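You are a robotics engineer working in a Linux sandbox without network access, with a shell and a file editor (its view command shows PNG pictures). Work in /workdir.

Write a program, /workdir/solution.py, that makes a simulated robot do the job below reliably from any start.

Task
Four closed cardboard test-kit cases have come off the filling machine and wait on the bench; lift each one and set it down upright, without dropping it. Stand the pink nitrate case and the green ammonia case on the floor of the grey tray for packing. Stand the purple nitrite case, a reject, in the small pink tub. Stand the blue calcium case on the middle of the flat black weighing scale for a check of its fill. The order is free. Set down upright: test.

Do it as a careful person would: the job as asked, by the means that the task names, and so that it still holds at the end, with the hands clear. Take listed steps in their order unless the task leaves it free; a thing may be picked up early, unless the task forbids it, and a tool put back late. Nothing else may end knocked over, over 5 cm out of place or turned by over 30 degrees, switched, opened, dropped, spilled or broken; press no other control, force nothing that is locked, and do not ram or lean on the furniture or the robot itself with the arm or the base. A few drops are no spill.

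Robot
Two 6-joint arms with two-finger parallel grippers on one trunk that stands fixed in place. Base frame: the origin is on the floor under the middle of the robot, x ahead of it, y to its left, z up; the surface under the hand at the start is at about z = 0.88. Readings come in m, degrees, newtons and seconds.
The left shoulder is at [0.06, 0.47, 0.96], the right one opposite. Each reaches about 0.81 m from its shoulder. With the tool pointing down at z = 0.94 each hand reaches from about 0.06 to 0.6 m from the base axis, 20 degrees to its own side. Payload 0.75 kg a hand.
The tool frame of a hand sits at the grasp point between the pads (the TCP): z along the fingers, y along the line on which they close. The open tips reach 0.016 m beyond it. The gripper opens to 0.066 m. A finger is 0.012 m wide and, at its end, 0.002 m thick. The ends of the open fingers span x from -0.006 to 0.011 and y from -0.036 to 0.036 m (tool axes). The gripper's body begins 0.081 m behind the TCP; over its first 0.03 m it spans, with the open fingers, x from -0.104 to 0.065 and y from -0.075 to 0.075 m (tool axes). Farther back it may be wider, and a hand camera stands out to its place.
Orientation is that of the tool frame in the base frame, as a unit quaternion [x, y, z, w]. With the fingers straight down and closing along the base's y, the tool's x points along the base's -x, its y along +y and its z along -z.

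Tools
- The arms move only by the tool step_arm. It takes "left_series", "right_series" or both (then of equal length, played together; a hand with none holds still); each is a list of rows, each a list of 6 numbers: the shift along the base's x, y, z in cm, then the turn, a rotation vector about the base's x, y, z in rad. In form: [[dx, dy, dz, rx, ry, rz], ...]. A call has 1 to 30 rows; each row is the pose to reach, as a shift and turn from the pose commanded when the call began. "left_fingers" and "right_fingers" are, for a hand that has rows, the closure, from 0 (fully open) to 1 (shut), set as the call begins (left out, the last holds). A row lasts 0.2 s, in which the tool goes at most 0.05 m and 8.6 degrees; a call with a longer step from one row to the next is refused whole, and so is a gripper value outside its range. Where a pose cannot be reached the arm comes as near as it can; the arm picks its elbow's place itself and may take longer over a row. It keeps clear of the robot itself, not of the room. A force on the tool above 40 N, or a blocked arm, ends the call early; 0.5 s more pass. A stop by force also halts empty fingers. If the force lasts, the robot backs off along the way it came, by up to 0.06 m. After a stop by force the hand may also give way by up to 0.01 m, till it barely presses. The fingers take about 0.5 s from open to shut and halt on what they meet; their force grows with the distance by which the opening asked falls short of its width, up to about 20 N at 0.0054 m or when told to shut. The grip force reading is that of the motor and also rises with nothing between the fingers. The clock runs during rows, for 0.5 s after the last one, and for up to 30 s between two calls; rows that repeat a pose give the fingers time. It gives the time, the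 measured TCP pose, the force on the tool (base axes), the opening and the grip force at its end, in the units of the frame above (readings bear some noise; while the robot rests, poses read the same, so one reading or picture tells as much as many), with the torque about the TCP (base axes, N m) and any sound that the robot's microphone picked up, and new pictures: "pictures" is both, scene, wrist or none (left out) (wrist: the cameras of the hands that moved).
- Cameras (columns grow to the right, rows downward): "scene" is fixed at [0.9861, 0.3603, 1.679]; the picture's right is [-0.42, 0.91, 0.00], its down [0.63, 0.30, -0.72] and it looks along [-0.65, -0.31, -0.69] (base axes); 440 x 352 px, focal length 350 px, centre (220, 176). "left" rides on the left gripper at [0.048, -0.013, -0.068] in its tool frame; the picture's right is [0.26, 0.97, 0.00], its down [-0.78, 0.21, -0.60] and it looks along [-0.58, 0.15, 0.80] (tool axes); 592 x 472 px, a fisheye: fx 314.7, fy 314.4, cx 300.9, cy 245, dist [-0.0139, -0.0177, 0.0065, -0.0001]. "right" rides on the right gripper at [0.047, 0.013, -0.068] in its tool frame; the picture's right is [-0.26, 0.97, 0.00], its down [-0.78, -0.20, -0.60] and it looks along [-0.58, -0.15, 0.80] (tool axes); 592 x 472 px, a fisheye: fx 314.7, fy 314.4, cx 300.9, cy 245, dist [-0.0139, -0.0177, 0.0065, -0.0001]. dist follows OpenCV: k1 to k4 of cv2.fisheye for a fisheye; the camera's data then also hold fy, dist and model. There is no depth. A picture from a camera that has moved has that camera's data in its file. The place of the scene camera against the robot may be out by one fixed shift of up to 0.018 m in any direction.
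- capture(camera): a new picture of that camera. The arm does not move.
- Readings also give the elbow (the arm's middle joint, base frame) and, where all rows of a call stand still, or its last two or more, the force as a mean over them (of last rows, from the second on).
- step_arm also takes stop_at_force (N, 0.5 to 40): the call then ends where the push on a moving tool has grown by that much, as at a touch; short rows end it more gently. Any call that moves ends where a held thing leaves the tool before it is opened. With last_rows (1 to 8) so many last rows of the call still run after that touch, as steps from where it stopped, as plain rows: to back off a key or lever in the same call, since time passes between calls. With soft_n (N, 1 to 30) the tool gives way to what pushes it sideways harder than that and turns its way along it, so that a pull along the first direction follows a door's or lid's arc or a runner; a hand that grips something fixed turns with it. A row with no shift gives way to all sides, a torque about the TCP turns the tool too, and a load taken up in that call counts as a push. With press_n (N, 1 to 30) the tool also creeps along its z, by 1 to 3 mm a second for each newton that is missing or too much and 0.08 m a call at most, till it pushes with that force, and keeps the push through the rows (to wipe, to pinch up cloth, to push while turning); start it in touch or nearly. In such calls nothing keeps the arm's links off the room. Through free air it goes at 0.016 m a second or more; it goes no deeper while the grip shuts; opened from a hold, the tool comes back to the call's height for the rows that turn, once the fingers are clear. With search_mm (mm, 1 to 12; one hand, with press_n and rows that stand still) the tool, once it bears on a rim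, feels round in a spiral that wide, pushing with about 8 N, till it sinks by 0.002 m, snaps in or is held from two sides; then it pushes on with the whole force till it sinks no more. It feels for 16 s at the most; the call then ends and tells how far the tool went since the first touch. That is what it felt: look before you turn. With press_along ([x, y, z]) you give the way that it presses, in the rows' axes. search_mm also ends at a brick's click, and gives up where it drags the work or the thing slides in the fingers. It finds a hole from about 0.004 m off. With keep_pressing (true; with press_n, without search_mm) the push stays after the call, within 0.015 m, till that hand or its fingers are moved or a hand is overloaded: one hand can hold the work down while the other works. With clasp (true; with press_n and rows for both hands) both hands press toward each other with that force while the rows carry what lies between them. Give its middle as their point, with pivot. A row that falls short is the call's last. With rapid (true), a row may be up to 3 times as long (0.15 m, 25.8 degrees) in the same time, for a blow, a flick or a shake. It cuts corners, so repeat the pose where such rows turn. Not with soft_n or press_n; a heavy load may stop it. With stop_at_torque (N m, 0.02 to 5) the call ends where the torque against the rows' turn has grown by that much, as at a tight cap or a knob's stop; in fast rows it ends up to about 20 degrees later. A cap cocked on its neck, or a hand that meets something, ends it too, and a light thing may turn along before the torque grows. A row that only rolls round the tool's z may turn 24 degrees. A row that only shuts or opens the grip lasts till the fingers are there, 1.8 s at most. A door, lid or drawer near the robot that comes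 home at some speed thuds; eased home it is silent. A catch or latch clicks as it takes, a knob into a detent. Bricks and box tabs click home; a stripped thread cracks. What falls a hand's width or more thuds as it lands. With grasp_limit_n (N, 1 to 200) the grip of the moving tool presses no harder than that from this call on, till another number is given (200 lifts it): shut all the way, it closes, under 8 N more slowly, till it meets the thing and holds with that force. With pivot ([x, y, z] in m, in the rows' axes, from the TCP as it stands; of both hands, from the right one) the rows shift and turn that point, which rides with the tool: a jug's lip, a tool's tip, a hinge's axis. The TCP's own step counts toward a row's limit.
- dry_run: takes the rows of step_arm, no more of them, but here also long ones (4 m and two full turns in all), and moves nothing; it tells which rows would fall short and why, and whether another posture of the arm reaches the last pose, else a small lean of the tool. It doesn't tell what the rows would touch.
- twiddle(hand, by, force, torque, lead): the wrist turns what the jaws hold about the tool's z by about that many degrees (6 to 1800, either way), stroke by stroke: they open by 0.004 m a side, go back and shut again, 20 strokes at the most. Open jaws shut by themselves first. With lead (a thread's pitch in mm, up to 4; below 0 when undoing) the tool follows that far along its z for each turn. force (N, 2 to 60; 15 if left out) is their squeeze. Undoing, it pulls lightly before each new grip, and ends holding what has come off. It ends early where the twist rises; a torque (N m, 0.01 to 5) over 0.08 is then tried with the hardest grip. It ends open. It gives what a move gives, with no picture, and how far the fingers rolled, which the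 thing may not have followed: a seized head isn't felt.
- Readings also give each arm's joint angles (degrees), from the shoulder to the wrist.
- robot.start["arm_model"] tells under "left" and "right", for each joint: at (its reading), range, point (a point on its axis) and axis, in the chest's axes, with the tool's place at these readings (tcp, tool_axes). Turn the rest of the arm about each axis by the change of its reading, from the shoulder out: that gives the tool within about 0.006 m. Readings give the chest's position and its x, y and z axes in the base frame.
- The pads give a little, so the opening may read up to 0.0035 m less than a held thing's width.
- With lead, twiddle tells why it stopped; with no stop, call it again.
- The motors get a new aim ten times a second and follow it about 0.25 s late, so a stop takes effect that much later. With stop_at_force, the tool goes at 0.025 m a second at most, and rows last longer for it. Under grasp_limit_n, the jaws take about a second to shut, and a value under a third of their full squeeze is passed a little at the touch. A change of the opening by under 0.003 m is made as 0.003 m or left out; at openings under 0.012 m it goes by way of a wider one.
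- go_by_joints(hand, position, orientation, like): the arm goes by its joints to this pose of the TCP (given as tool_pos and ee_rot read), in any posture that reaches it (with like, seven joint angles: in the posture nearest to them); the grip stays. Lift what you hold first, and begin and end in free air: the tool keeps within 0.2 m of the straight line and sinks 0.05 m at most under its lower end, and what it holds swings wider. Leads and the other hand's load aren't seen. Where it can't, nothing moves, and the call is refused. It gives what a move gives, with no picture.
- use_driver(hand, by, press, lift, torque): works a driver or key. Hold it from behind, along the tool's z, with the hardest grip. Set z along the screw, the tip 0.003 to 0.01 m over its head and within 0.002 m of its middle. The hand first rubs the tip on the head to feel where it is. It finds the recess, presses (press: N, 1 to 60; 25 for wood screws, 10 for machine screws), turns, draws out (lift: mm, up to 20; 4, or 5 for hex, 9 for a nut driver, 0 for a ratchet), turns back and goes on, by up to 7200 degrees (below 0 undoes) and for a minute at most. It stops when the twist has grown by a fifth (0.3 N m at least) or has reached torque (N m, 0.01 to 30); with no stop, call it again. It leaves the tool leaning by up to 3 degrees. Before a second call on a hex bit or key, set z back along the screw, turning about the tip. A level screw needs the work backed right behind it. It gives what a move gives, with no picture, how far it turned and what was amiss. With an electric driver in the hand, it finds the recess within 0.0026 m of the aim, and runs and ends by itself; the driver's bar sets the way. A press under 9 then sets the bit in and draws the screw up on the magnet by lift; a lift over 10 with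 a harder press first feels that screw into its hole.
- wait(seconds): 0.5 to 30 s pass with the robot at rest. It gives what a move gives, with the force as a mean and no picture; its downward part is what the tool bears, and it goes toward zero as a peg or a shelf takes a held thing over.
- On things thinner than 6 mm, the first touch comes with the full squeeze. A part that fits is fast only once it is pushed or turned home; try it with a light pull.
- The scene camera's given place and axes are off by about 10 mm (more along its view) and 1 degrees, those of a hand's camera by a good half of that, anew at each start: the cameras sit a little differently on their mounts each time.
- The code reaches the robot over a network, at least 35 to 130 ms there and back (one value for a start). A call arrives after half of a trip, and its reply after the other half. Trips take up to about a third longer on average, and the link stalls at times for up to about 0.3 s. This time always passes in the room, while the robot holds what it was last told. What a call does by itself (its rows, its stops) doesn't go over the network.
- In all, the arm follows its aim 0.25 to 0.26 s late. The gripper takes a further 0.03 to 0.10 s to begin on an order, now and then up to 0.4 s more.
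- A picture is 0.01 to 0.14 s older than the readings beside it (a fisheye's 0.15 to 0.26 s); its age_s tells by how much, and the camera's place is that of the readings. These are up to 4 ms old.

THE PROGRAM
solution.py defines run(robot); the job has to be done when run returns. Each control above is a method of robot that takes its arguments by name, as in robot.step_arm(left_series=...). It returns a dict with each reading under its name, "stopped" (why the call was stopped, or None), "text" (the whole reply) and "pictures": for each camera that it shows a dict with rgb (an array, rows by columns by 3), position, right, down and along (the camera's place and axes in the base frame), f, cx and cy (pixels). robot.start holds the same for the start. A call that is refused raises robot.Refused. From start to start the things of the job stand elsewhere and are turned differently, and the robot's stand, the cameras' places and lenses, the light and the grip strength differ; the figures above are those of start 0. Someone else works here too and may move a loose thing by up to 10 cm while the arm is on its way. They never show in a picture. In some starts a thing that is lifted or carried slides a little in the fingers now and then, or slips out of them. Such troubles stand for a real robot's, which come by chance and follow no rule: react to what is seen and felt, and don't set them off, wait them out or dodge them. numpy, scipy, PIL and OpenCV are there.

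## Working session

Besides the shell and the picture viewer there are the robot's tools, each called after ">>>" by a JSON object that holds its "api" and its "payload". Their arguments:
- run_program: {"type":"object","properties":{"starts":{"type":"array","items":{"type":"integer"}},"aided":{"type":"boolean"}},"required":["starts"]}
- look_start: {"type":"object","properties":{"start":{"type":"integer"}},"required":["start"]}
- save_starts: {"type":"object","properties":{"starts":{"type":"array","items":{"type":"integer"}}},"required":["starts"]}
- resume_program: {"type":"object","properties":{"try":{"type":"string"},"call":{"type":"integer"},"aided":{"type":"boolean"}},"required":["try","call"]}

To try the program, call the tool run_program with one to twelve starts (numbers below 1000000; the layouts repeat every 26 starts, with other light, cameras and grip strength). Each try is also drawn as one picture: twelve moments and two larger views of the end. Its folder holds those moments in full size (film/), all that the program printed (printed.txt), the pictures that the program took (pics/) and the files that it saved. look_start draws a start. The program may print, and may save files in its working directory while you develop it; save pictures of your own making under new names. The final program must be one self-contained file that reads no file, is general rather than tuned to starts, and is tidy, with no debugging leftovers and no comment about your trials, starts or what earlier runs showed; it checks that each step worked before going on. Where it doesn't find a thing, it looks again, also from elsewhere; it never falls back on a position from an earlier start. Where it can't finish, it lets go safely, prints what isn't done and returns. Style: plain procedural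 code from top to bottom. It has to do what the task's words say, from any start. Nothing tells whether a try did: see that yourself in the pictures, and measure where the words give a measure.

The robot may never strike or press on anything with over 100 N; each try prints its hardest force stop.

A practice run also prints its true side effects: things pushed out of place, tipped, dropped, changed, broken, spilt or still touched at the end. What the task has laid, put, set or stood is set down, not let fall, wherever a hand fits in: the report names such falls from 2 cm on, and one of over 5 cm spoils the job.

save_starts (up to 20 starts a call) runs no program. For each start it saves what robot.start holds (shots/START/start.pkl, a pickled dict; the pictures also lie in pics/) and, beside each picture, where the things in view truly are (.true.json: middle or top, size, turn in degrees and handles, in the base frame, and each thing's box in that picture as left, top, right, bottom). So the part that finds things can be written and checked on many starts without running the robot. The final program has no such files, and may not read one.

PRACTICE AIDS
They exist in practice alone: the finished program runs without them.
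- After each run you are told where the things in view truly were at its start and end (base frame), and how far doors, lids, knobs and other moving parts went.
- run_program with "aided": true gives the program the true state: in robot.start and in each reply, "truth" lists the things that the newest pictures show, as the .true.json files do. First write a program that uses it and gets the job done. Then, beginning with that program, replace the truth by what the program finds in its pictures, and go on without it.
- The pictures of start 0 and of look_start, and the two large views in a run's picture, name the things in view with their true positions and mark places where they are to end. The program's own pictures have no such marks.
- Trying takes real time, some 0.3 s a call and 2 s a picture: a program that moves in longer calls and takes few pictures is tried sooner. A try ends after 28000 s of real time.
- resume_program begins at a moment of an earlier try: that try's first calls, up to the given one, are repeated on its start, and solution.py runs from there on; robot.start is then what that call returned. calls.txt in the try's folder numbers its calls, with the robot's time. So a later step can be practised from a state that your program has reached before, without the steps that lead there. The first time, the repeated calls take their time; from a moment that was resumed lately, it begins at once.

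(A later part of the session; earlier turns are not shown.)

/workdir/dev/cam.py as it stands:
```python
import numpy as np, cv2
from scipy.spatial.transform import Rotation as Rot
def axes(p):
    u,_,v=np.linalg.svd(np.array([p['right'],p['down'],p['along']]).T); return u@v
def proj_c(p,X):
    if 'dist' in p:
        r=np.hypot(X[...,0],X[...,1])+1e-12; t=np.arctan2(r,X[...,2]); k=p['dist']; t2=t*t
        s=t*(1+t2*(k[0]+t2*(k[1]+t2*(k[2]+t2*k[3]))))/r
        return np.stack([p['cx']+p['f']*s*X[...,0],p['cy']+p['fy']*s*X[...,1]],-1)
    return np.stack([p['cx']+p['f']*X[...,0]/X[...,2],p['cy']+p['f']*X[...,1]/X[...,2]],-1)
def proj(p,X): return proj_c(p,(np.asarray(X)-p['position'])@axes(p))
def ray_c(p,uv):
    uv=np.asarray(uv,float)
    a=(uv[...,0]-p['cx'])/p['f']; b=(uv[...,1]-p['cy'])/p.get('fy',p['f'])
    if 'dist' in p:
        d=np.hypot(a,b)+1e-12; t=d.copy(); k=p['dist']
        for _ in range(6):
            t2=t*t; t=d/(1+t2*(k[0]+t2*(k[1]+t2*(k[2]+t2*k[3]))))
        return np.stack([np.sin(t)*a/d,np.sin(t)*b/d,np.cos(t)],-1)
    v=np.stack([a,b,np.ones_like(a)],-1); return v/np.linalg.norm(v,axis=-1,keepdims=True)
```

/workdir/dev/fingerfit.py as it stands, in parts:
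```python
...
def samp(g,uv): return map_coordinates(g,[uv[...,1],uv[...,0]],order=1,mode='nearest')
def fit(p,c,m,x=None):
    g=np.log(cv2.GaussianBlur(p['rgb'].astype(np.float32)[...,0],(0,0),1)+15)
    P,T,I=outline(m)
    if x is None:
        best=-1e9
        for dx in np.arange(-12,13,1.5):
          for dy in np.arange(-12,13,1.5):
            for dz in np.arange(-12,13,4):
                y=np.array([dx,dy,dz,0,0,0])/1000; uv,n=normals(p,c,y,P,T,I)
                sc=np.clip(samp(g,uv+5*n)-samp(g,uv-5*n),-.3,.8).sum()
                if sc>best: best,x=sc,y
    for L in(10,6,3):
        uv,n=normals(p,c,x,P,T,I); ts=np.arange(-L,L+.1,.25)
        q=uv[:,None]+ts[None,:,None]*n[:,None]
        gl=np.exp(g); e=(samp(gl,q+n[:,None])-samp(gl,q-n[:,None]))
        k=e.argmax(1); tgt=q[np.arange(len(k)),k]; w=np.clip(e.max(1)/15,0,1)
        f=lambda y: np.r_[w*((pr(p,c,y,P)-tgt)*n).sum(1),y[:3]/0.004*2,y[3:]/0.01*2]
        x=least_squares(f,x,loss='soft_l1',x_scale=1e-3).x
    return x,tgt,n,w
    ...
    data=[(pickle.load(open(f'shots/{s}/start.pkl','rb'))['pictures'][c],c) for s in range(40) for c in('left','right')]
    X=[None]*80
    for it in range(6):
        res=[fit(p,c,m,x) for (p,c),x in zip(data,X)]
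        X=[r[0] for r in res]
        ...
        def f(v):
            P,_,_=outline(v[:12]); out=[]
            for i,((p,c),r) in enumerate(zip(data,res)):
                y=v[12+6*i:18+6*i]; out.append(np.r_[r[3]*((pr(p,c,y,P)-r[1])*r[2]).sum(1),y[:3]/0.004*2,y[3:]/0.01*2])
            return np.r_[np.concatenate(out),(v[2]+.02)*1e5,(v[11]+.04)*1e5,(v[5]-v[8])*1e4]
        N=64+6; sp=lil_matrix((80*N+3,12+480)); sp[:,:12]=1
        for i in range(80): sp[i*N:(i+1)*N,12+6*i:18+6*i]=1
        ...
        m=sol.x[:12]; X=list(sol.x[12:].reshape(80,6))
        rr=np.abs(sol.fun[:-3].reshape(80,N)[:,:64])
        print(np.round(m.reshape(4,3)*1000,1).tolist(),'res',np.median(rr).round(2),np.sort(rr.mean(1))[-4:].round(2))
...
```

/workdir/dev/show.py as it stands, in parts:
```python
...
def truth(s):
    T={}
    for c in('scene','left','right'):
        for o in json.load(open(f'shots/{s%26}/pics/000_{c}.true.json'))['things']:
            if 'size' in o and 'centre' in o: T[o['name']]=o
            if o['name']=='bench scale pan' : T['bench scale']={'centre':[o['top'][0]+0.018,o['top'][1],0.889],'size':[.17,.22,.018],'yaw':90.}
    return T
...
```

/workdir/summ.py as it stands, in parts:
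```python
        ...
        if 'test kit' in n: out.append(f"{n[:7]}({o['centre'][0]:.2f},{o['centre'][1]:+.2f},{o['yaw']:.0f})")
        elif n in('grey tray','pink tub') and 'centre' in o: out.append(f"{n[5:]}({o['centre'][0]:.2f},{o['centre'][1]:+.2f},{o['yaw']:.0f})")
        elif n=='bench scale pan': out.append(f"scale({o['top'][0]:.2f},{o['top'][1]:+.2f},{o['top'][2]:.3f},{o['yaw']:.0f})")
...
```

View /workdir/tmp/sheet.png

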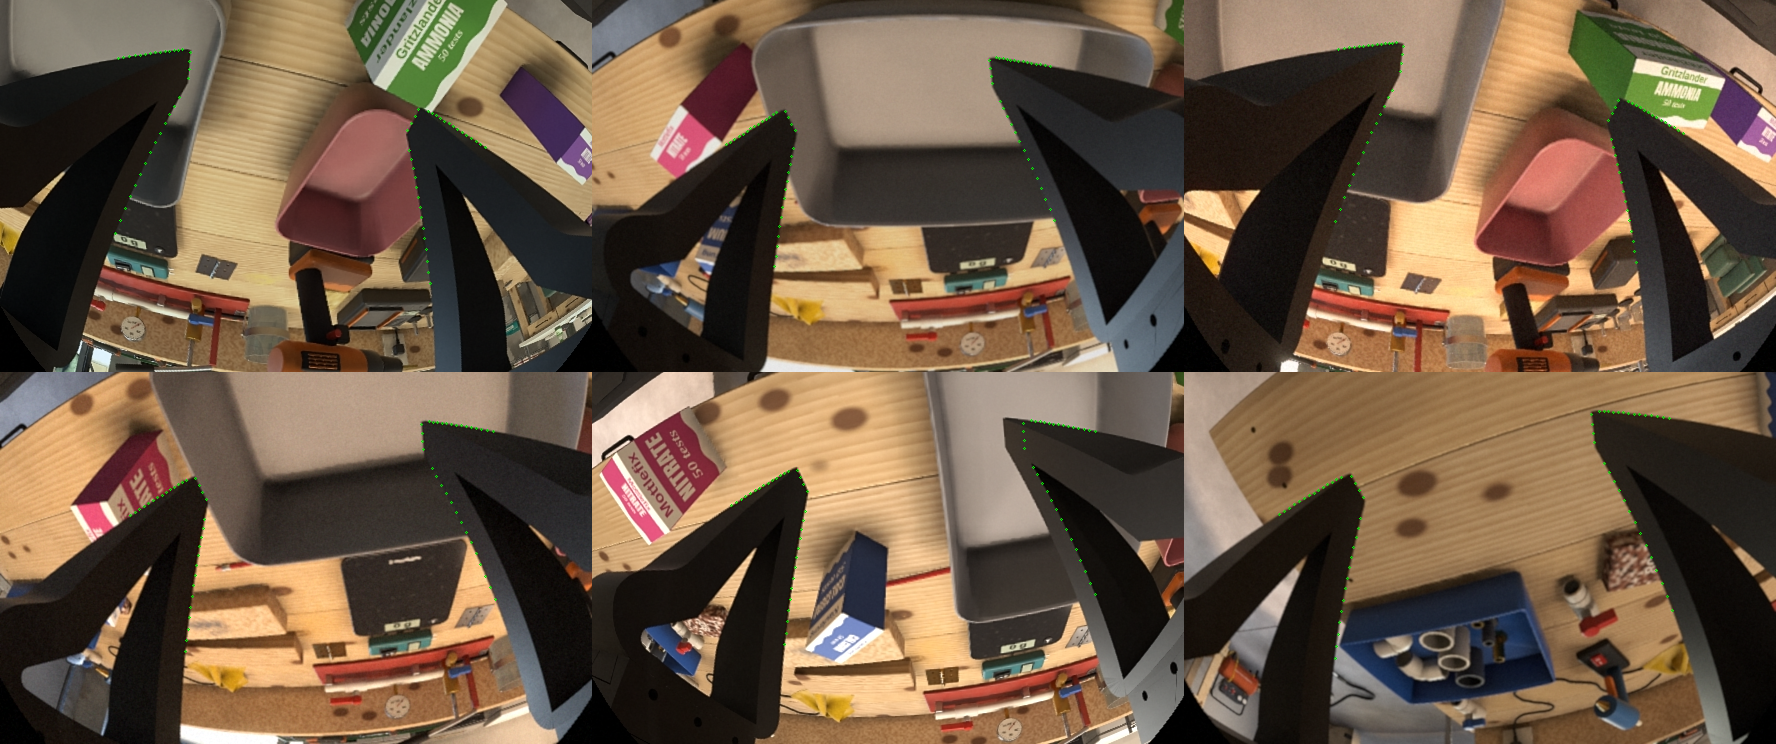

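```bash
cd /workdir; sed -i 's/(v\[5\]-v\[8\])\*1e4\]/(v[5]-.016)*1e6,(v[8]-.016)*1e6]/; s/lil_matrix((80\*N+3/lil_matrix((80*N+4/; s/sol.fun\[:-3\]/sol.fun[:-4]/; s/m=np.array(\[\[.0175.*/m=np.array([[.0165,.047,-.02],[.009,.034,.016],[-.002,.034,.016],[-.018,.04,-.04]]).ravel()/; s/X=\[None\]\*80/X=[None]*80; np.set_printoptions(suppress=True)/; s/zip(data,X)\]/zip(data,X if it!=2 else [None]*80)]/' dev/fingerfit.py; time python3 dev/fingerfit.py
```

```text
[[17.3, 46.6, -20.0], [9.6, 32.9, 16.0], [-0.8, 32.7, 16.0], [-22.0, 40.9, -40.0]] res 0.4 [0.97 0.98 1.05 1.15]
[[17.2, 47.2, -20.0], [9.5, 33.1, 16.0], [-0.7, 32.8, 16.0], [-24.3, 41.5, -40.0]] res 0.34 [1.05 1.09 1.1  1.12]
[[16.0, 50.0, -20.0], [8.8, 34.2, 16.0], [-1.5, 34.0, 16.0], [-23.4, 40.6, -40.0]] res 0.25 [1.14 1.18 1.19 1.26]
[[15.8, 50.8, -20.0], [9.0, 34.2, 16.0], [-1.4, 34.0, 16.0], [-21.6, 39.5, -40.0]] res 0.22 [0.44 0.47 0.48 0.67]
[[15.8, 50.8, -20.0], [9.0, 34.2, 16.0], [-1.4, 34.0, 16.0], [-21.3, 39.3, -40.0]] res 0.24 [0.42 0.44 0.47 0.49]
[[15.8, 50.8, -20.0], [9.0, 34.2, 16.0], [-1.4, 34.0, 16.0], [-21.2, 39.3, -40.0]] res 0.23 [0.44 0.45 0.47 0.48]
mean [ 0.4   1.16 -1.29 -0.05 -0.05 -0.13] sd [4.46 3.15 6.05 0.22 0.2  0.72] max [ 9.1  7.7 15.1  0.6  0.5  3. ]
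mean [-0.29 -3.2   1.52 -0.06  0.08 -0.78] sd [5.01 5.25 6.9  0.25 0.24 0.85] max [10.6 16.5 17.3  0.8  1.   2.4]
real	0m50.820s
user	0m50.909s
sys	0m0.100s
```

```bash
cd /workdir; mkdir -p src; cat > src/00_head.py <<'E'
"""Stand four test-kit cases in the tray, in the tub and on the scale.

Lengths are in metres and angles in radians; places are in the base frame.
"""
from types import SimpleNamespace

import cv2
import numpy as np
from scipy.spatial.transform import Rotation

BENCH = 0.88
BENCH_X, BENCH_Y = (0.23, 0.80), (-0.64, 0.64)
DEG = np.pi / 180
UP = np.array([0.0, 0.0, 1.0])

CASES = ("nitrate", "ammonia", "nitrite", "calcium")
GOALS = {"nitrate": "tray", "ammonia": "tray", "nitrite": "tub", "calcium": "scale"}
CASE_SIZE = np.array([0.085, 0.045, 0.12])

# Length, width, height, corner radius, and how far the foot is drawn in.
SHAPES = {name: (*CASE_SIZE, 0.0, 0.0) for name in CASES}
SHAPES.update(tray=(0.30, 0.20, 0.10, 0.035, 0.012), tub=(0.18, 0.14, 0.08, 0.03, 0.01),
              scale=(0.22, 0.17, 0.018, 0.012, 0.0), drill=(0.135, 0.062, 0.06, 0.0, 0.0))
DRILL_HEAD = BENCH + 0.17

# Hue and its spread in degrees, and least strength, in the plane of log(R/G), log(B/G).
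COLOURS = {"nitrate": (29, 14, 0.28), "nitrite": (64, 19, 0.22), "calcium": (120, 30, 0.24),
           "ammonia": (-124, 28, 0.28), "tub": (-5, 19, 0.27), "drill": (-55, 16, 0.68)}

# Outline of an open finger as the hand camera sees it, in the tool frame.
FINGER_OUTLINE = np.array([[0.0158, 0.0508, -0.02], [0.009, 0.0342, 0.016],
                           [-0.0014, 0.034, 0.016], [-0.0212, 0.0393, -0.04]])
OPEN_WIDTH = 0.066


# ---------------------------------------------------------------- geometry

def turn(vector):
    return Rotation.from_rotvec(vector).as_matrix()


def turn_of(matrix):
    return Rotation.from_matrix(matrix).as_rotvec()


def about_z(angle):
    c, s = np.cos(angle), np.sin(angle)
    return np.array([[c, -s, 0.0], [s, c, 0.0], [0.0, 0.0, 1.0]])


def wrap(angle, period=2 * np.pi):
    return (angle + period / 2) % period - period / 2


def length(vectors):
    return np.linalg.norm(vectors, axis=-1)


def ramp(value, low, high):
    return np.clip((value - low) / (high - low), 0, 1)


def make_thing(name, x, y, yaw, z=None):
    """A thing stands with the middle of its foot at pos and is turned by rot."""
    if z is None:
        z = DRILL_HEAD if name == "drill" else BENCH
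    return SimpleNamespace(name=name, pos=np.array([x, y, z], float), rot=about_z(yaw), shape=SHAPES[name])


def yaw_of(thing):
    return np.arctan2(thing.rot[1, 0], thing.rot[0, 0])


def rim_of(shape, inset=0.0):
    """Corners of a shape's outline, counter-clockwise."""
    a, b, _, radius, _ = shape
    steps = np.linspace(0, np.pi / 2, 4) if radius else [0.0]
    corners = []
    for quarter, signs in enumerate(((1, 1), (-1, 1), (-1, -1), (1, -1))):
        centre = (np.array([a, b]) / 2 - radius - inset) * signs
        corners += [centre + radius * np.array([np.cos(t + quarter * np.pi / 2), np.sin(t + quarter * np.pi / 2)])
                    for t in steps]
    return np.array(corners)


def distance_to(thing, points):
    """Distance of points from a thing taken as solid; below zero inside it."""
    a, b, height, radius, _ = thing.shape
    local = (points - thing.pos) @ thing.rot
    flat = np.abs(local[..., :2]) - (np.array([a, b]) / 2 - radius)
    side = length(np.maximum(flat, 0)) + np.minimum(flat.max(-1), 0) - radius
    over = np.abs(local[..., 2] - height / 2) - height / 2
    return np.hypot(np.maximum(side, 0), np.maximum(over, 0)) + np.minimum(np.maximum(side, over), 0)


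E
cat > src/10_see.py <<'E'
# ---------------------------------------------------------------- pictures

def to_pixels(picture, points):
    """Pixels of points that are given in the camera's own axes."""
    x, y, z = np.moveaxis(points, -1, 0)
    if "dist" in picture:
        radius = np.hypot(x, y) + 1e-12
        angle = np.arctan2(radius, z)
        scale = angle * np.polyval([*picture["dist"][::-1], 1], np.minimum(angle, 1.3) ** 2) / radius
    else:
        scale = 1 / np.maximum(z, 1e-3)
    return np.stack([picture["cx"] + picture["f"] * scale * x,
                     picture["cy"] + picture.get("fy", picture["f"]) * scale * y], -1)


def project(view, points):
    return to_pixels(view.picture, (points - view.pos) @ view.rot)


def sample(image, pixels):
    """Values of an image at pixels; zero outside it."""
    grid = pixels.reshape(-1, pixels.shape[-2], 2).astype(np.float32)
    values = cv2.remap(image, grid[..., 0], grid[..., 1], cv2.INTER_LINEAR)
    return values.reshape(pixels.shape[:-1] + image.shape[2:])


def camera_axes(picture):
    u, _, v = np.linalg.svd(np.array([picture["right"], picture["down"], picture["along"]]).T)
    return u @ v


def colour_maps(rgb, usable):
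    """How much each pixel looks like each thing, balanced on the colour of the wood."""
    smooth = cv2.GaussianBlur(rgb.astype(np.float32), (0, 0), 0.8) + 6
    a, b = np.log(smooth[..., 0] / smooth[..., 1]), np.log(smooth[..., 2] / smooth[..., 1])
    light = smooth.mean(2)
    wood = (usable > 0) & (light > 110) & (np.abs(a - 0.22) < 0.16) & (np.abs(b + 0.42) < 0.18)
    if wood.sum() > 2000:
        wood_a, wood_b, wood_light = np.median(a[wood]), np.median(b[wood]), np.median(light[wood])
    else:
        wood_a, wood_b, wood_light = 0.24, -0.38, 160.0
    a, b, light = a - (wood_a - 0.13), b - (wood_b + 0.27), light / wood_light
    strength, hue = np.hypot(a, b), np.arctan2(b, a) / DEG
    maps = {name: ramp(strength, 0.75 * least, 1.25 * least) * ramp(np.abs(wrap(hue - middle, 360)), spread + 4, spread - 4)
            for name, (middle, spread, least) in COLOURS.items()}
    coloured = np.minimum(sum(maps.values()), 1)
    warmth = 0.43 * a - 0.9 * b
    plain = ramp(warmth, 0.23, 0.15) * (1 - coloured)
    maps["wood"] = (1 - coloured - plain) * ramp(light, 0.2, 0.35)
    maps["white"] = plain * ramp(light, 1.0, 1.2)
    maps["tray"] = plain * ramp(light, 0.2, 0.35) - maps["white"] * 0.5
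    maps["scale"] = (1 - coloured) * np.maximum(ramp(light, 0.5, 0.35), 0.3 * plain)
    maps["shade"] = np.sqrt(smooth / wood_light)
    return {name: image.astype(np.float32) for name, image in maps.items()}


def finger_points(width=OPEN_WIDTH):
    """Points along the outlines of both fingers, the outline's direction there, and the finger's side."""
    points, ways, sides = [], [], []
    corners = FINGER_OUTLINE - [0, (OPEN_WIDTH - width) / 2, 0]
    for side in (-1, 1):
        for start, end, count in zip(corners, corners[1:], (14, 4, 14)):
            points.append(np.linspace(start, end, count + 2)[1:-1] * [1, side, 1])
            ways += [(end - start) * [1, side, 1] / length(end - start)] * count
            sides += [side] * count
    return np.vstack(points), np.array(ways), np.array(sides)


def usable_pixels(picture, mount=None, width=OPEN_WIDTH):
    """The part of a picture that shows the room: not the border, the lens's rim or the fingers."""
    rows, columns = picture["rgb"].shape[:2]
    usable = np.zeros((rows, columns), np.uint8)
    usable[2:-2, 2:-2] = 1
    if mount is not None:
        v, u = np.indices(usable.shape)
        usable[np.hypot(u - picture["cx"], v - picture["cy"]) > 318] = 0
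        corners = np.vstack([[0.04, 0.066, -0.056], [0.028, 0.060, -0.038], FINGER_OUTLINE,
                             [-0.034, 0.039, -0.055], [-0.03, 0.035, -0.085], [0.04, 0.07, -0.085]])
        corners = corners - [0, (OPEN_WIDTH - width) / 2, 0]
        outline = np.linspace(corners, np.roll(corners, -1, 0), 8, axis=1).reshape(-1, 3)
        for side in (-1, 1):
            pixels = to_pixels(picture, (outline * [1, side, 1] - mount.pos) @ mount.rot).astype(np.int32)
            cv2.fillPoly(usable, [pixels], 0)
            cv2.polylines(usable, [pixels], True, 0, 7)
    return usable.astype(np.float32)


def make_view(picture, pos, rot, doubt, usable):
    """A picture with its camera's pose; doubt is that pose's uncertainty in metres and radians."""
    return SimpleNamespace(picture=picture, pos=pos, rot=rot, told_pos=pos, told_rot=rot, doubt=doubt,
                           usable=usable, maps=colour_maps(picture["rgb"], usable))


def likeness(view, name):
    return view.maps[name] + 0.8 * view.maps["white"] if name in CASES else view.maps[name]


# ---------------------------------------------------------------- finding things

def search(views, name, centre, span, z=None):
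    """The upright pose within span of centre whose silhouette best covers the thing's colour and no more."""
    cell, margin = 0.004, 0.016
    a, b, height, _, taper = SHAPES[name]
    half = np.array([a - taper, b - taper]) / 2
    foot = make_thing(name, 0, 0, 0, z).pos[2]
    count = int((span + length(half) + 2 * margin) / cell)
    ticks = np.arange(-count, count + 1) * cell
    grid = np.stack(np.meshgrid(ticks, ticks, indexing="ij"), -1)
    layers = []
    for view in views:
        evidence = cv2.GaussianBlur((likeness(view, name) - view.maps["wood"]) * view.usable, (0, 0), 1.0)
        slices = []
        for level in foot + height * np.array([1.0, 0.9, 0.7, 0.5, 0.3, 0.1]):
            points = np.dstack([grid + centre, np.full(grid.shape[:2], level)])
            slices.append(sample(evidence, project(view, points)) / np.maximum(length(points - view.pos), 0.05) ** 3)
        weight = length(view.pos - [*centre, foot])
        layers.append((view, np.float32(weight * slices[0] * max(view.pos[2] - foot - height, 0)),
                       np.float32(weight * np.mean(slices[1:], 0) * height)))
    best, found = -np.inf, None
    for yaw in np.arange(0, 180, 6) * DEG:
        axes = about_z(yaw)[:2, :2]
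        places = grid @ axes.T
        lookup = places[..., ::-1] / cell + count
        score = 0
        for view, top, walls in layers:
            top, walls = sample(top, lookup), sample(walls, lookup)
            eye = (view.pos[:2] - centre) @ axes - grid
            for grow, sign in ((0.0, 2), (margin, -1)):
                steps = np.round((half + grow) / cell - 0.5).astype(int)
                cover = cv2.boxFilter(top, -1, tuple(2 * steps[::-1] + 1), normalize=False) * cell
                for axis in (0, 1):
                    size = [1, 1]
                    size[axis] = 2 * steps[1 - axis] + 1
                    line = cv2.boxFilter(walls, -1, tuple(size), normalize=False)
                    for side in (-1, 1):
                        facing = np.maximum(side * eye[..., axis] - half[axis] - grow, 0)
                        cover += facing * np.roll(line, -side * steps[axis], axis)
                score = score + sign * cover
        x, y = np.moveaxis(places + centre, -1, 0)
        allowed = (length(grid) <= span) & (x > BENCH_X[0]) & (x < BENCH_X[1]) & (y > BENCH_Y[0]) & (y < BENCH_Y[1])
        score = np.where(allowed, score, -np.inf)
        peak = np.unravel_index(score.argmax(), score.shape)
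        if score[peak] > best or found is None:
            best, found = score[peak], make_thing(name, x[peak], y[peak], yaw, foot)
    return found


def edges_of(thing, view):
    """Points on the edges that the camera sees, their direction, and whether each is on the silhouette."""
    height, taper = thing.shape[2], thing.shape[4]
    top, foot = rim_of(thing.shape), rim_of(thing.shape, taper)
    top, foot = np.c_[top, np.full(len(top), height)], np.c_[foot, np.zeros(len(foot))]
    next_top, next_foot = np.roll(top, -1, 0), np.roll(foot, -1, 0)
    eye = (view.pos - thing.pos) @ thing.rot
    seen = (np.cross(next_foot - foot, top - foot) * (eye - foot)).sum(1) > 0
    top_seen = eye[2] > height
    lines = []
    for i, (face, before) in enumerate(zip(seen, np.roll(seen, 1))):
        if face:
            lines += [(foot[i], next_foot[i], True), (next_top[i], top[i], not top_seen)]
        elif top_seen:
            lines.append((top[i], next_top[i], True))
        if face != before:
            lines.append((top[i], foot[i], True) if face else (foot[i], top[i], True))
        elif face and thing.name in CASES:
            lines.append((foot[i], top[i], False))
    points, ways, outer = [], [], []
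    for start, end, on_silhouette in lines:
        spacing = max(0.003, 7 * length((start + end) / 2 - eye) / view.picture["f"])
        count = max(1, round(length(end - start) / spacing))
        points.append(start + (end - start) * (np.arange(count)[:, None] + 0.5) / count)
        ways += [(end - start) / length(end - start)] * count
        outer += [on_silhouette] * count
    return np.vstack(points) @ thing.rot.T + thing.pos, np.array(ways) @ thing.rot.T, np.array(outer)


def hidden(view, points, others):
    """Which points lie behind other things."""
    sight = points[:, None] + (view.pos - points)[:, None] * np.linspace(0.01, 0.6, 30)[:, None]
    covered = np.zeros(len(points), bool)
    for other in others:
        gap = distance_to(other, sight)
        if other.name in ("tray", "tub"):
            gap = np.abs(gap + 0.003) + 0.02 * (sight[..., 2] > other.pos[2] + other.shape[2] - 0.002) * 0
        covered |= (gap < 0.003).any(1)
    return covered


def find_edges(view, thing, others, reach):
    """Look across each expected edge, up to reach pixels, for where it shows in the picture."""
    points, ways, outer = edges_of(thing, view)
    pixels = project(view, points)
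    along = project(view, points + 1e-4 * ways) - pixels
    normals = np.c_[-along[:, 1], along[:, 0]] / (length(along)[:, None] + 1e-12)
    keep = sample(view.usable, pixels[:, None] + normals[:, None] * np.array([-4, 0, 4])[:, None]).min(1) > 0.9
    keep &= ~hidden(view, points, others) & (outer | (reach <= 4))
    if not keep.any():
        return None
    points, pixels, normals, outer = points[keep], pixels[keep], normals[keep], outer[keep]
    offsets = np.arange(-reach - 4, reach + 4.1, 0.5)
    strip = pixels[:, None] + offsets[:, None] * normals[:, None]
    member, shade, usable = (sample(image, strip) for image in (likeness(view, thing.name), view.maps["shade"], view.usable))
    total = np.cumsum(member, 1)
    leaving = (2 * total[:, 8:-8] - total[:, :-16] - total[:, 16:]) / 8
    step = length(shade[:, 10:-6] - shade[:, 6:-10])
    quality = np.where(outer[:, None], np.maximum(leaving, -0.3), 0) + np.minimum(step, 0.6) * (2.0 if reach <= 4 else 0.7)
    quality *= (usable[:, :-16] > 0.9) & (usable[:, 16:] > 0.9)
    offsets = offsets[8:-8]
    pick = (quality * (1 - 0.3 * (offsets / reach) ** 2)).argmax(1)
    weight = ramp(quality[np.arange(len(pick)), pick], 0.08, 0.5)
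    return SimpleNamespace(local=(points - thing.pos) @ thing.rot, target=pixels + offsets[pick, None] * normals,
                           normals=normals, weight=weight, offset=offsets[pick], outer=outer)


def refine(views, things, loose, reaches, screens=()):
    """Shift the cameras, and the loose things, till the things' edges lie on those in the pictures.

    loose gives, by a thing's name, how far it may shift and turn (six numbers).
    """
    items = [*views, *things]
    doubts = np.array([np.repeat(v.doubt, 3) for v in views] + [loose.get(t.name, [0] * 6) for t in things]) + 1e-6
    priors = [(v.told_pos, v.told_rot) for v in views] + [(t.pos, t.rot) for t in things]
    for reach in reaches:
        found = []
        for i, view in enumerate(views):
            for j, thing in enumerate(things, len(views)):
                others = [t for t in (*things, *screens) if t is not thing]
                edges = find_edges(view, thing, others, reach if "dist" in view.picture else max(3, reach // 3))
                if edges:
                    found.append((i, j, edges))
        for tolerance in (0.5 * reach, 0.3 * reach, 0.2 * reach + 0.3):
            drift = np.array([[*(item.pos - pos), *turn_of(item.rot @ rot.T)] for item, (pos, rot) in zip(items, priors)])
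            matrix, vector = np.diag(doubts.ravel() ** -2), -(drift / doubts ** 2).ravel()
            for i, j, edges in found:
                view, thing = items[i], items[j]
                points = edges.local @ thing.rot.T + thing.pos
                pixels = project(view, points)
                miss = ((edges.target - pixels) * edges.normals).sum(1)
                slope = ((project(view, points + 1e-5 * np.eye(3)[:, None]) - pixels) * edges.normals).sum(2).T / 1e-5
                rows = np.c_[-slope, -np.cross(points - view.pos, slope), slope, np.cross(points - thing.pos, slope)]
                weight = edges.weight / (1 + (miss / tolerance) ** 2) ** 2 / (1.5 + 0.35 * reach) ** 2
                index = np.r_[6 * i:6 * i + 6, 6 * j:6 * j + 6]
                matrix[np.ix_(index, index)] += rows.T @ (rows * weight[:, None])
                vector[index] += rows.T @ (miss * weight)
            for item, change in zip(items, np.linalg.solve(matrix, vector).reshape(-1, 6)):
                item.pos, item.rot = item.pos + change[:3], turn(change[3:]) @ item.rot


def agreement(view, thing, others=()):
    """The share of a thing's visible edge points that show where they should, and how many there are."""
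    edges = find_edges(view, thing, [t for t in others if t.name != thing.name], 4)
    if not edges:
        return 0.0, 0
    return float(np.mean(edges.weight * (np.abs(edges.offset) <= 2))), len(edges.weight)


E
cat > dev/lib.py <<'E'
import sys,glob,pickle,json,time
import numpy as np
np.set_printoptions(suppress=True,precision=3,linewidth=170)
for f in sorted(glob.glob('/workdir/src/*.py')): exec(compile(open(f).read(),f,'exec'))
import show
from show import grid
NAMES={'nitrate test kit':'nitrate','ammonia test kit':'ammonia','nitrite test kit':'nitrite','calcium test kit':'calcium','grey tray':'tray','pink tub':'tub','bench scale':'scale','drill driver':'drill'}
def true_things(T):
    if isinstance(T,int): T=show.truth(T).values()
    out={}
    for o in T:
        if o['name'] in NAMES and 'centre' in o:
            n=NAMES[o['name']]
            out[n]=make_thing(n,*o['centre'][:2],(o['yaw']+(90 if n in('scale','drill') else 0))*DEG, o['centre'][2]-0.06 if n in CASES else None)
    return out
def nominal_mount(c):
    s=1 if c=='left' else -1
    return SimpleNamespace(pos=np.array([0.0475,-0.013*s,-0.068]),rot=camera_axes(dict(right=[0.256*s,0.967,0],down=[-0.776,0.205*s,-0.596],along=[-0.576,0.153*s,0.803])))
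def overlay(view,things,sc=1,mask=True):
    im=view.picture['rgb'][:,:,::-1].copy()
    if mask: im[view.usable==0]//=2; im[view.usable==0,0]+=40
    im=cv2.resize(im,None,fx=sc,fy=sc,interpolation=cv2.INTER_CUBIC)
    for t in things:
        for u in project(view,edges_of(t,view)[0]):
            if np.abs(u).max()<3000: cv2.circle(im,tuple(np.round(((u+.5)*sc-.5)*16).astype(int).tolist()),12,(0,255,255) if t.name not in CASES else (0,0,255),-1,cv2.LINE_AA,4)
    return im
E
cat > dev/t1.py <<'E'
from lib import *
import fingerfit
L=pickle.load(open('runs/003_start0/log.pkl','rb'))
T=true_things(0); ims=[]
m=np.array(FINGER_OUTLINE).ravel()
for c in('left','right'):
    rs=[r for t,r in L[:-5] if c in r['pictures']]
    comp=dict(rs[0]['pictures'][c]); comp['rgb']=np.percentile([r['pictures'][c]['rgb'] for r in rs],75,axis=0)
    x=fingerfit.fit(comp,c,m)[0]; print(c,'mount',x[:3]*1000,x[3:]/DEG)
    mo=nominal_mount(c); mo.pos=mo.pos+x[:3]; mo.rot=turn(x[3:])@mo.rot
    for r in rs:
        p=r['pictures'][c]; P=np.array(r[c+'_tool_pos']); R=Rotation.from_quat(r[c+'_ee_rot']).as_matrix()
        v=make_view(p,P+R@mo.pos,R@mo.rot,(0.008,3*DEG),usable_pixels(p,mo))
        th=[T[n] for n in T if n!='drill']
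        t0=time.time(); refine([v],th,{},(30,20,12,8,4,4),[T['drill']])
        Rt=v.rot@mo.rot.T; Pt=v.pos-Rt@mo.pos
        print(P,'q',np.round(r[c+'_joint angles']),'tcp',np.round((Pt-P)*1000,1),'wrist',np.round((Pt-Rt[:,2]*.2-P+R[:,2]*.2)*1000,1),'rot',np.round(turn_of(Rt@R.T)/DEG,1),'tool',np.round(turn_of(R.T@Rt)/DEG,1),round(time.time()-t0,2))
        ims.append(overlay(v,th))
grid([ims[i] for i in (1,4,7,8,11,18)])
E
python3 dev/t1.py
```

```text
Traceback (most recent call last):
  File "/workdir/dev/t1.py", line 4, in <module>
    T=true_things(0); ims=[]
  File "/workdir/dev/lib.py", line 12, in true_things
    if o['name'] in NAMES and 'centre' in o:
       ~^^^^^^^^
KeyError: 'name'
```

View /workdir/tmp/sheet.png

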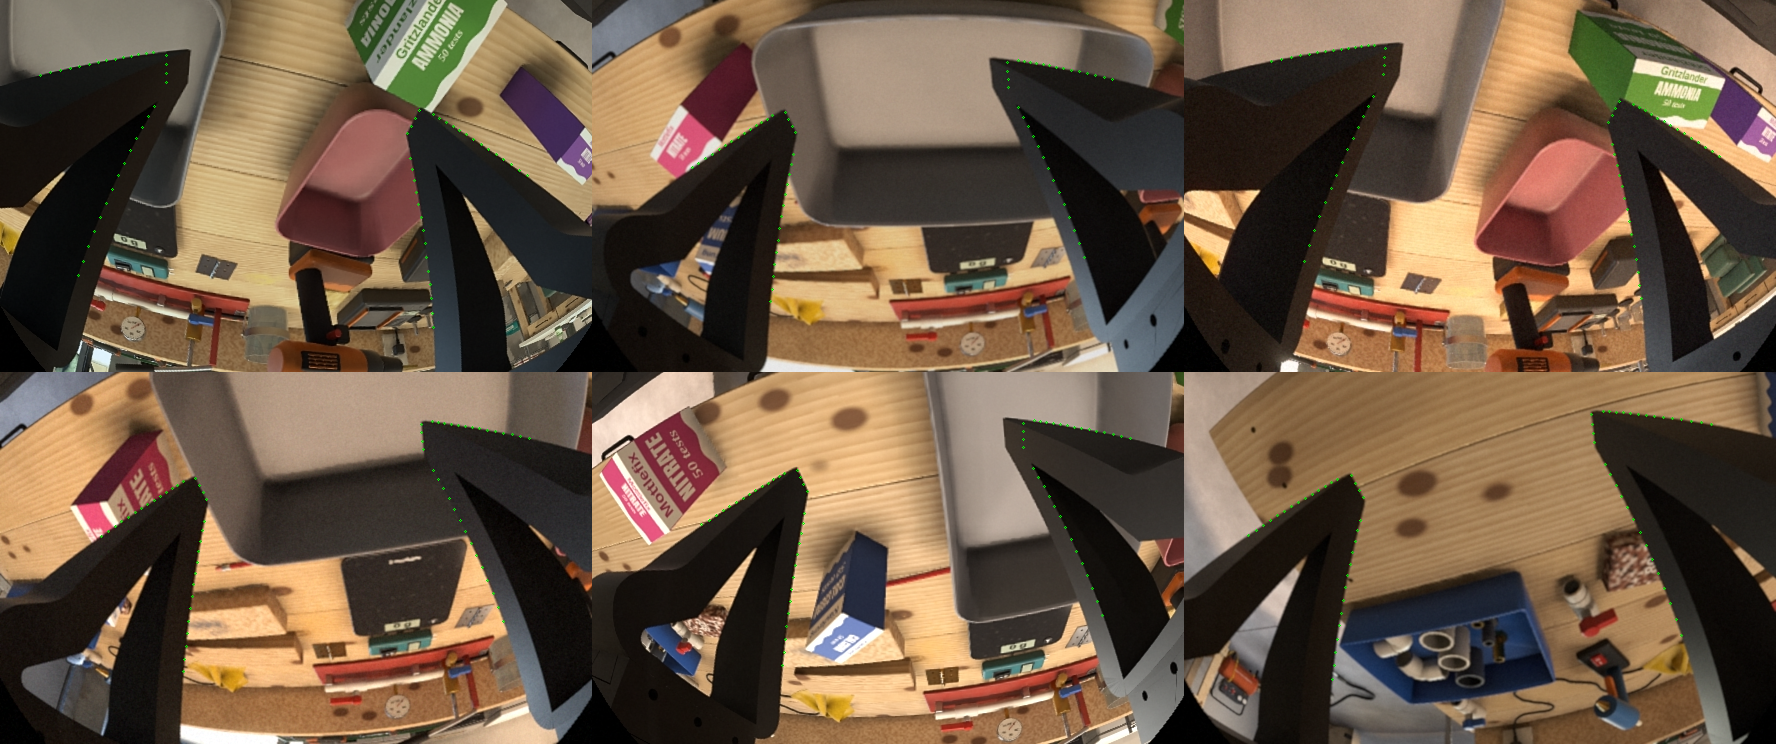

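```bash
cd /workdir; sed -i "s/T\['bench scale'\]={/T['bench scale']={'name':'bench scale',/" dev/show.py
python3 - <<'E'
s=open('dev/fingerfit.py').read()
s=s.replace("sc=np.clip(samp(g,uv+5*n)-samp(g,uv-5*n),-.3,.8).sum()","sc=(wt*np.clip(samp(gl,uv+5*n)-samp(gl,uv-5*n),-30,70)).sum()")
s=s.replace("    if x is None:","    gl=np.exp(g); wt=np.tile([1]*14+[3]*4+[1]*14,2)\n    if x is None:")
s=s.replace("m=np.array([[.0165,.047,-.02],[.009,.034,.016],[-.002,.034,.016],[-.018,.04,-.04]])","m=np.array([[.0165,.049,-.02],[.009,.034,.016],[-.002,.034,.016],[-.021,.038,-.04]])")
open('dev/fingerfit.py','w').write(s)
E
python3 dev/fingerfit.py; cp tmp/sheet.png tmp/s1.png
```

```text
[[16.5, 49.1, -20.0], [9.3, 33.5, 16.0], [-1.1, 33.4, 16.0], [-20.1, 37.9, -40.0]] res 0.21 [0.49 0.49 0.5  0.56]
[[16.7, 49.1, -20.0], [9.8, 32.9, 16.0], [-0.5, 32.8, 16.0], [-19.5, 37.6, -40.0]] res 0.18 [0.41 0.43 0.46 0.48]
[[16.7, 49.1, -20.0], [9.8, 32.9, 16.0], [-0.4, 32.8, 16.0], [-19.5, 37.6, -40.0]] res 0.2 [0.37 0.38 0.41 0.42]
[[16.7, 49.0, -20.0], [9.8, 32.9, 16.0], [-0.4, 32.8, 16.0], [-19.6, 37.7, -40.0]] res 0.22 [0.39 0.4  0.41 0.43]
[[16.7, 49.0, -20.0], [9.8, 32.9, 16.0], [-0.4, 32.8, 16.0], [-19.6, 37.7, -40.0]] res 0.21 [0.38 0.39 0.4  0.44]
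[[16.7, 49.0, -20.0], [9.8, 32.9, 16.0], [-0.4, 32.8, 16.0], [-19.6, 37.7, -40.0]] res 0.21 [0.37 0.4  0.41 0.44]
mean [ 0.08  1.19  0.58  0.03 -0.03 -0.25] sd [4.42 2.52 5.46 0.24 0.18 0.36] max [10.2  5.8 13.5  0.5  0.5  1.1]
mean [ 0.15 -1.03  0.77 -0.04  0.06  0.03] sd [4.71 3.52 5.42 0.25 0.23 0.48] max [11.   9.7 13.6  0.8  0.6  1.8]
```

View /workdir/tmp/s1.png

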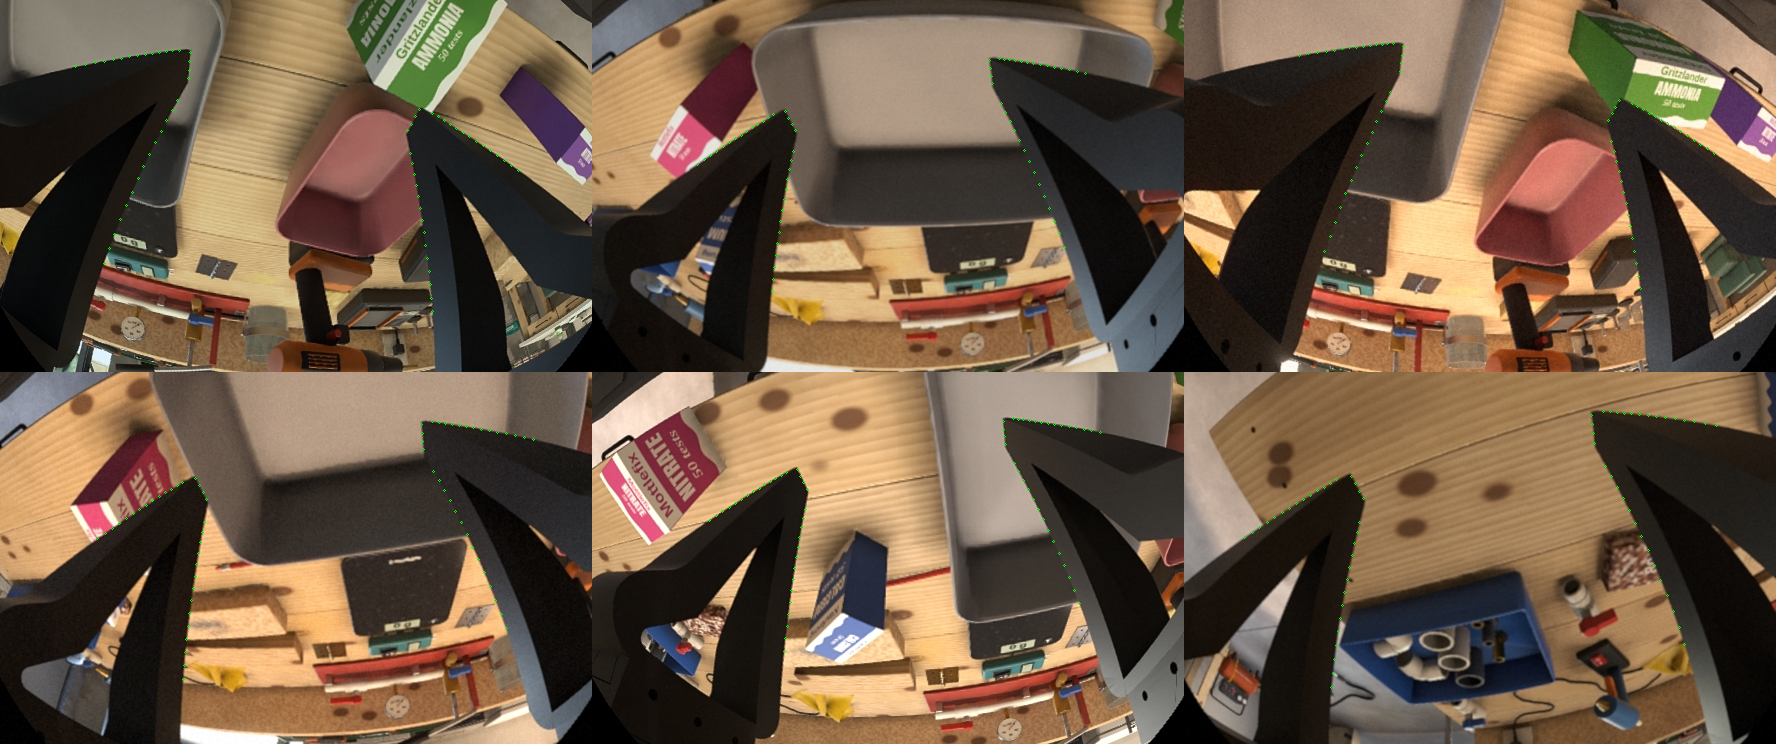

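```bash
cd /workdir; python3 - <<'E'
s=open('src/00_head.py').read()
s=s.replace("""[[0.0158, 0.0508, -0.02], [0.009, 0.0342, 0.016],
                           [-0.0014, 0.034, 0.016], [-0.0212, 0.0393, -0.04]]""","""[[0.0167, 0.049, -0.02], [0.0098, 0.033, 0.016],
                           [-0.0004, 0.033, 0.016], [-0.0196, 0.0377, -0.04]]""")
open('src/00_head.py','w').write(s)
E
python3 dev/t1.py
```

```text
left mount [-6.129  1.726  7.408] [ 0.31   0.135 -0.373]
[0.309 0.173 1.095] q [50.  6.  0. 75.  0. 99. 50.] tcp [ 2.7 -1.5 -0.6] wrist [-3.  -6.4 -0.8] rot [ 1.4 -1.6  0.7] tool [-1.4 -1.6 -0.7] 0.16
[0.248 0.302 1.171] q [ 42. -17.   0.  86.  -0. 111.  22.] tcp [1.9 0.4 0.4] wrist [-3.8 -3.5  0.2] rot [ 1.1 -1.6  0.9] tool [-1.6 -1.1 -0.9] 0.14
[0.25 0.4  1.2 ] q [ 17. -18.   0.  81.   4. 126.  19.] tcp [3.2 2.5 0.3] wrist [ 1.7 -2.3  0.5] rot [ 1.6 -0.5  1. ] tool [-1.4 -0.5 -1.3] 0.12
[0.301 0.2   1.199] q [ 48.   8.   0.  51.  -0. 120.  -2.] tcp [ 1.1 -1.9 -0.6] wrist [-5.1 -4.6 -0.8] rot [ 0.8 -1.8  1.2] tool [-1.9 -0.6 -1.2] 0.14
[0.36  0.28  1.149] q [ 32.   2.   0.  70.   0. 108.  12.] tcp [2.  0.1 0.6] wrist [-2.7 -4.2  0.5] rot [ 1.2 -1.4  1.1] tool [-1.6 -0.9 -1.1] 0.15
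[0.3   0.301 1.169] q [ 35.  -9.   0.  79.   0. 110.  75.] tcp [3.4 0.5 0.8] wrist [ 1.8 -5.9  0.7] rot [ 1.8 -0.5  0.9] tool [-1.1 -1.5 -0.9] 0.13
[0.299 0.3   1.169] q [ 28. -21.   0.  92.  10.  91. -30.] tcp [ 0.6 -0.2 -0.4] wrist [-4.5 -5.   0. ] rot [ 1.3 -1.3  0.9] tool [-2.   0.5 -0.3] 0.14
[0.38 0.1  1.13] q [49.  7.  0. 73.  1. 70. -2.] tcp [-1.3 -2.3 -1.2] wrist [-8.3 -4.8 -2.9] rot [ 0.5 -2.   0.8] tool [-2.  -0.9  0.2] 0.15
[0.462 0.099 1.148] q [43. 13.  0. 65. -0. 62.  1.] tcp [-1.3 -0.3  2.7] wrist [-6.  -3.4  1.4] rot [ 0.8 -1.4  0.6] tool [-1.6 -0.5  0.5] 0.15
[0.299 0.351 1.17 ] q [ 26. -14.   0.  84.   0. 111.   6.] tcp [1.6 0.7 0.2] wrist [-3.2 -4.4  0.1] rot [ 1.5 -1.4  0.9] tool [-1.8 -0.8 -0.9] 0.14
right mount [-1.477  1.189 -2.011] [0.023 0.707 0.528]
[ 0.282 -0.066  1.093] q [ 61.  24.   0.  50.   0. 107.  61.] tcp [2.6 7.1 0.3] wrist [-8.  13.7 -0.1] rot [-2.  -2.9  4.5] tool [ 2.  -3.  -4.5] 0.14
[ 0.25 -0.3   1.17] q [ 42. -16.   0.  86.   0. 110.  22.] tcp [ 3.3 -0.3  3.4] wrist [-6.5  6.8  3.1] rot [-2.2 -2.7  4.2] tool [ 3.  -1.8 -4.3] 0.12
[ 0.25  -0.401  1.2  ] q [ 17. -18.   0.  81.   4. 126.  19.] tcp [ 3.3 -0.4 -2.4] wrist [ 0.6  8.4 -2.2] rot [-2.  -0.7  3.3] tool [ 2.5 -0.7 -2.9] 0.12
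[ 0.301 -0.199  1.2  ] q [ 48.   9.   0.  51.  -0. 120.  -2.] tcp [ 1.8  4.4 -0.1] wrist [-9.5 11.  -0.5] rot [-2.  -3.2  3.7] tool [ 3.7 -0.5 -3.7] 0.14
[ 0.361 -0.281  1.149] q [ 32.   2.   0.  70.   0. 108.  12.] tcp [12.1  1.5  2.1] wrist [15.2 12.8  1.8] rot [-3.2  1.   5.1] tool [ 2.7  2.  -5.1] 0.13
[ 0.299 -0.301  1.17 ] q [ 35.  -9.   0.  79.   0. 110.  75.] tcp [5.5 0.8 3.5] wrist [-0.5 11.7  3.1] rot [-3.2 -1.6  4.5] tool [ 1.4 -3.3 -4.4] 0.13
[ 0.299 -0.3    1.17 ] q [ 28. -21.   0.  92.  11.  91. -30.] tcp [2.6 0.  0.2] wrist [-6.1 10.1  1.4] rot [-3.9 -3.8  4. ] tool [ 3.5  1.5 -5.6] 0.13
[ 0.381 -0.099  1.128] q [49.  7.  0. 73.  0. 70. -1.] tcp [-1.5  3.   0.5] wrist [-12.9   7.9  -2.1] rot [-3.4 -5.6  4.3] tool [ 3.5 -1.  -7. ] 0.14
[ 0.462 -0.1    1.151] q [43. 13.  0. 65. -1. 62.  1.] tcp [-3.8  1.   3.5] wrist [-12.9   6.7   0.6] rot [-4.5 -5.4  3.5] tool [ 3.  -1.  -7.2] 0.15
[ 0.299 -0.352  1.171] q [ 26. -14.   0.  83.   0. 111.   6.] tcp [1.8 0.1 1.2] wrist [-6.9 11.3  0.7] rot [-3.3 -2.4  4. ] tool [ 3.9 -1.1 -4. ] 0.13
```

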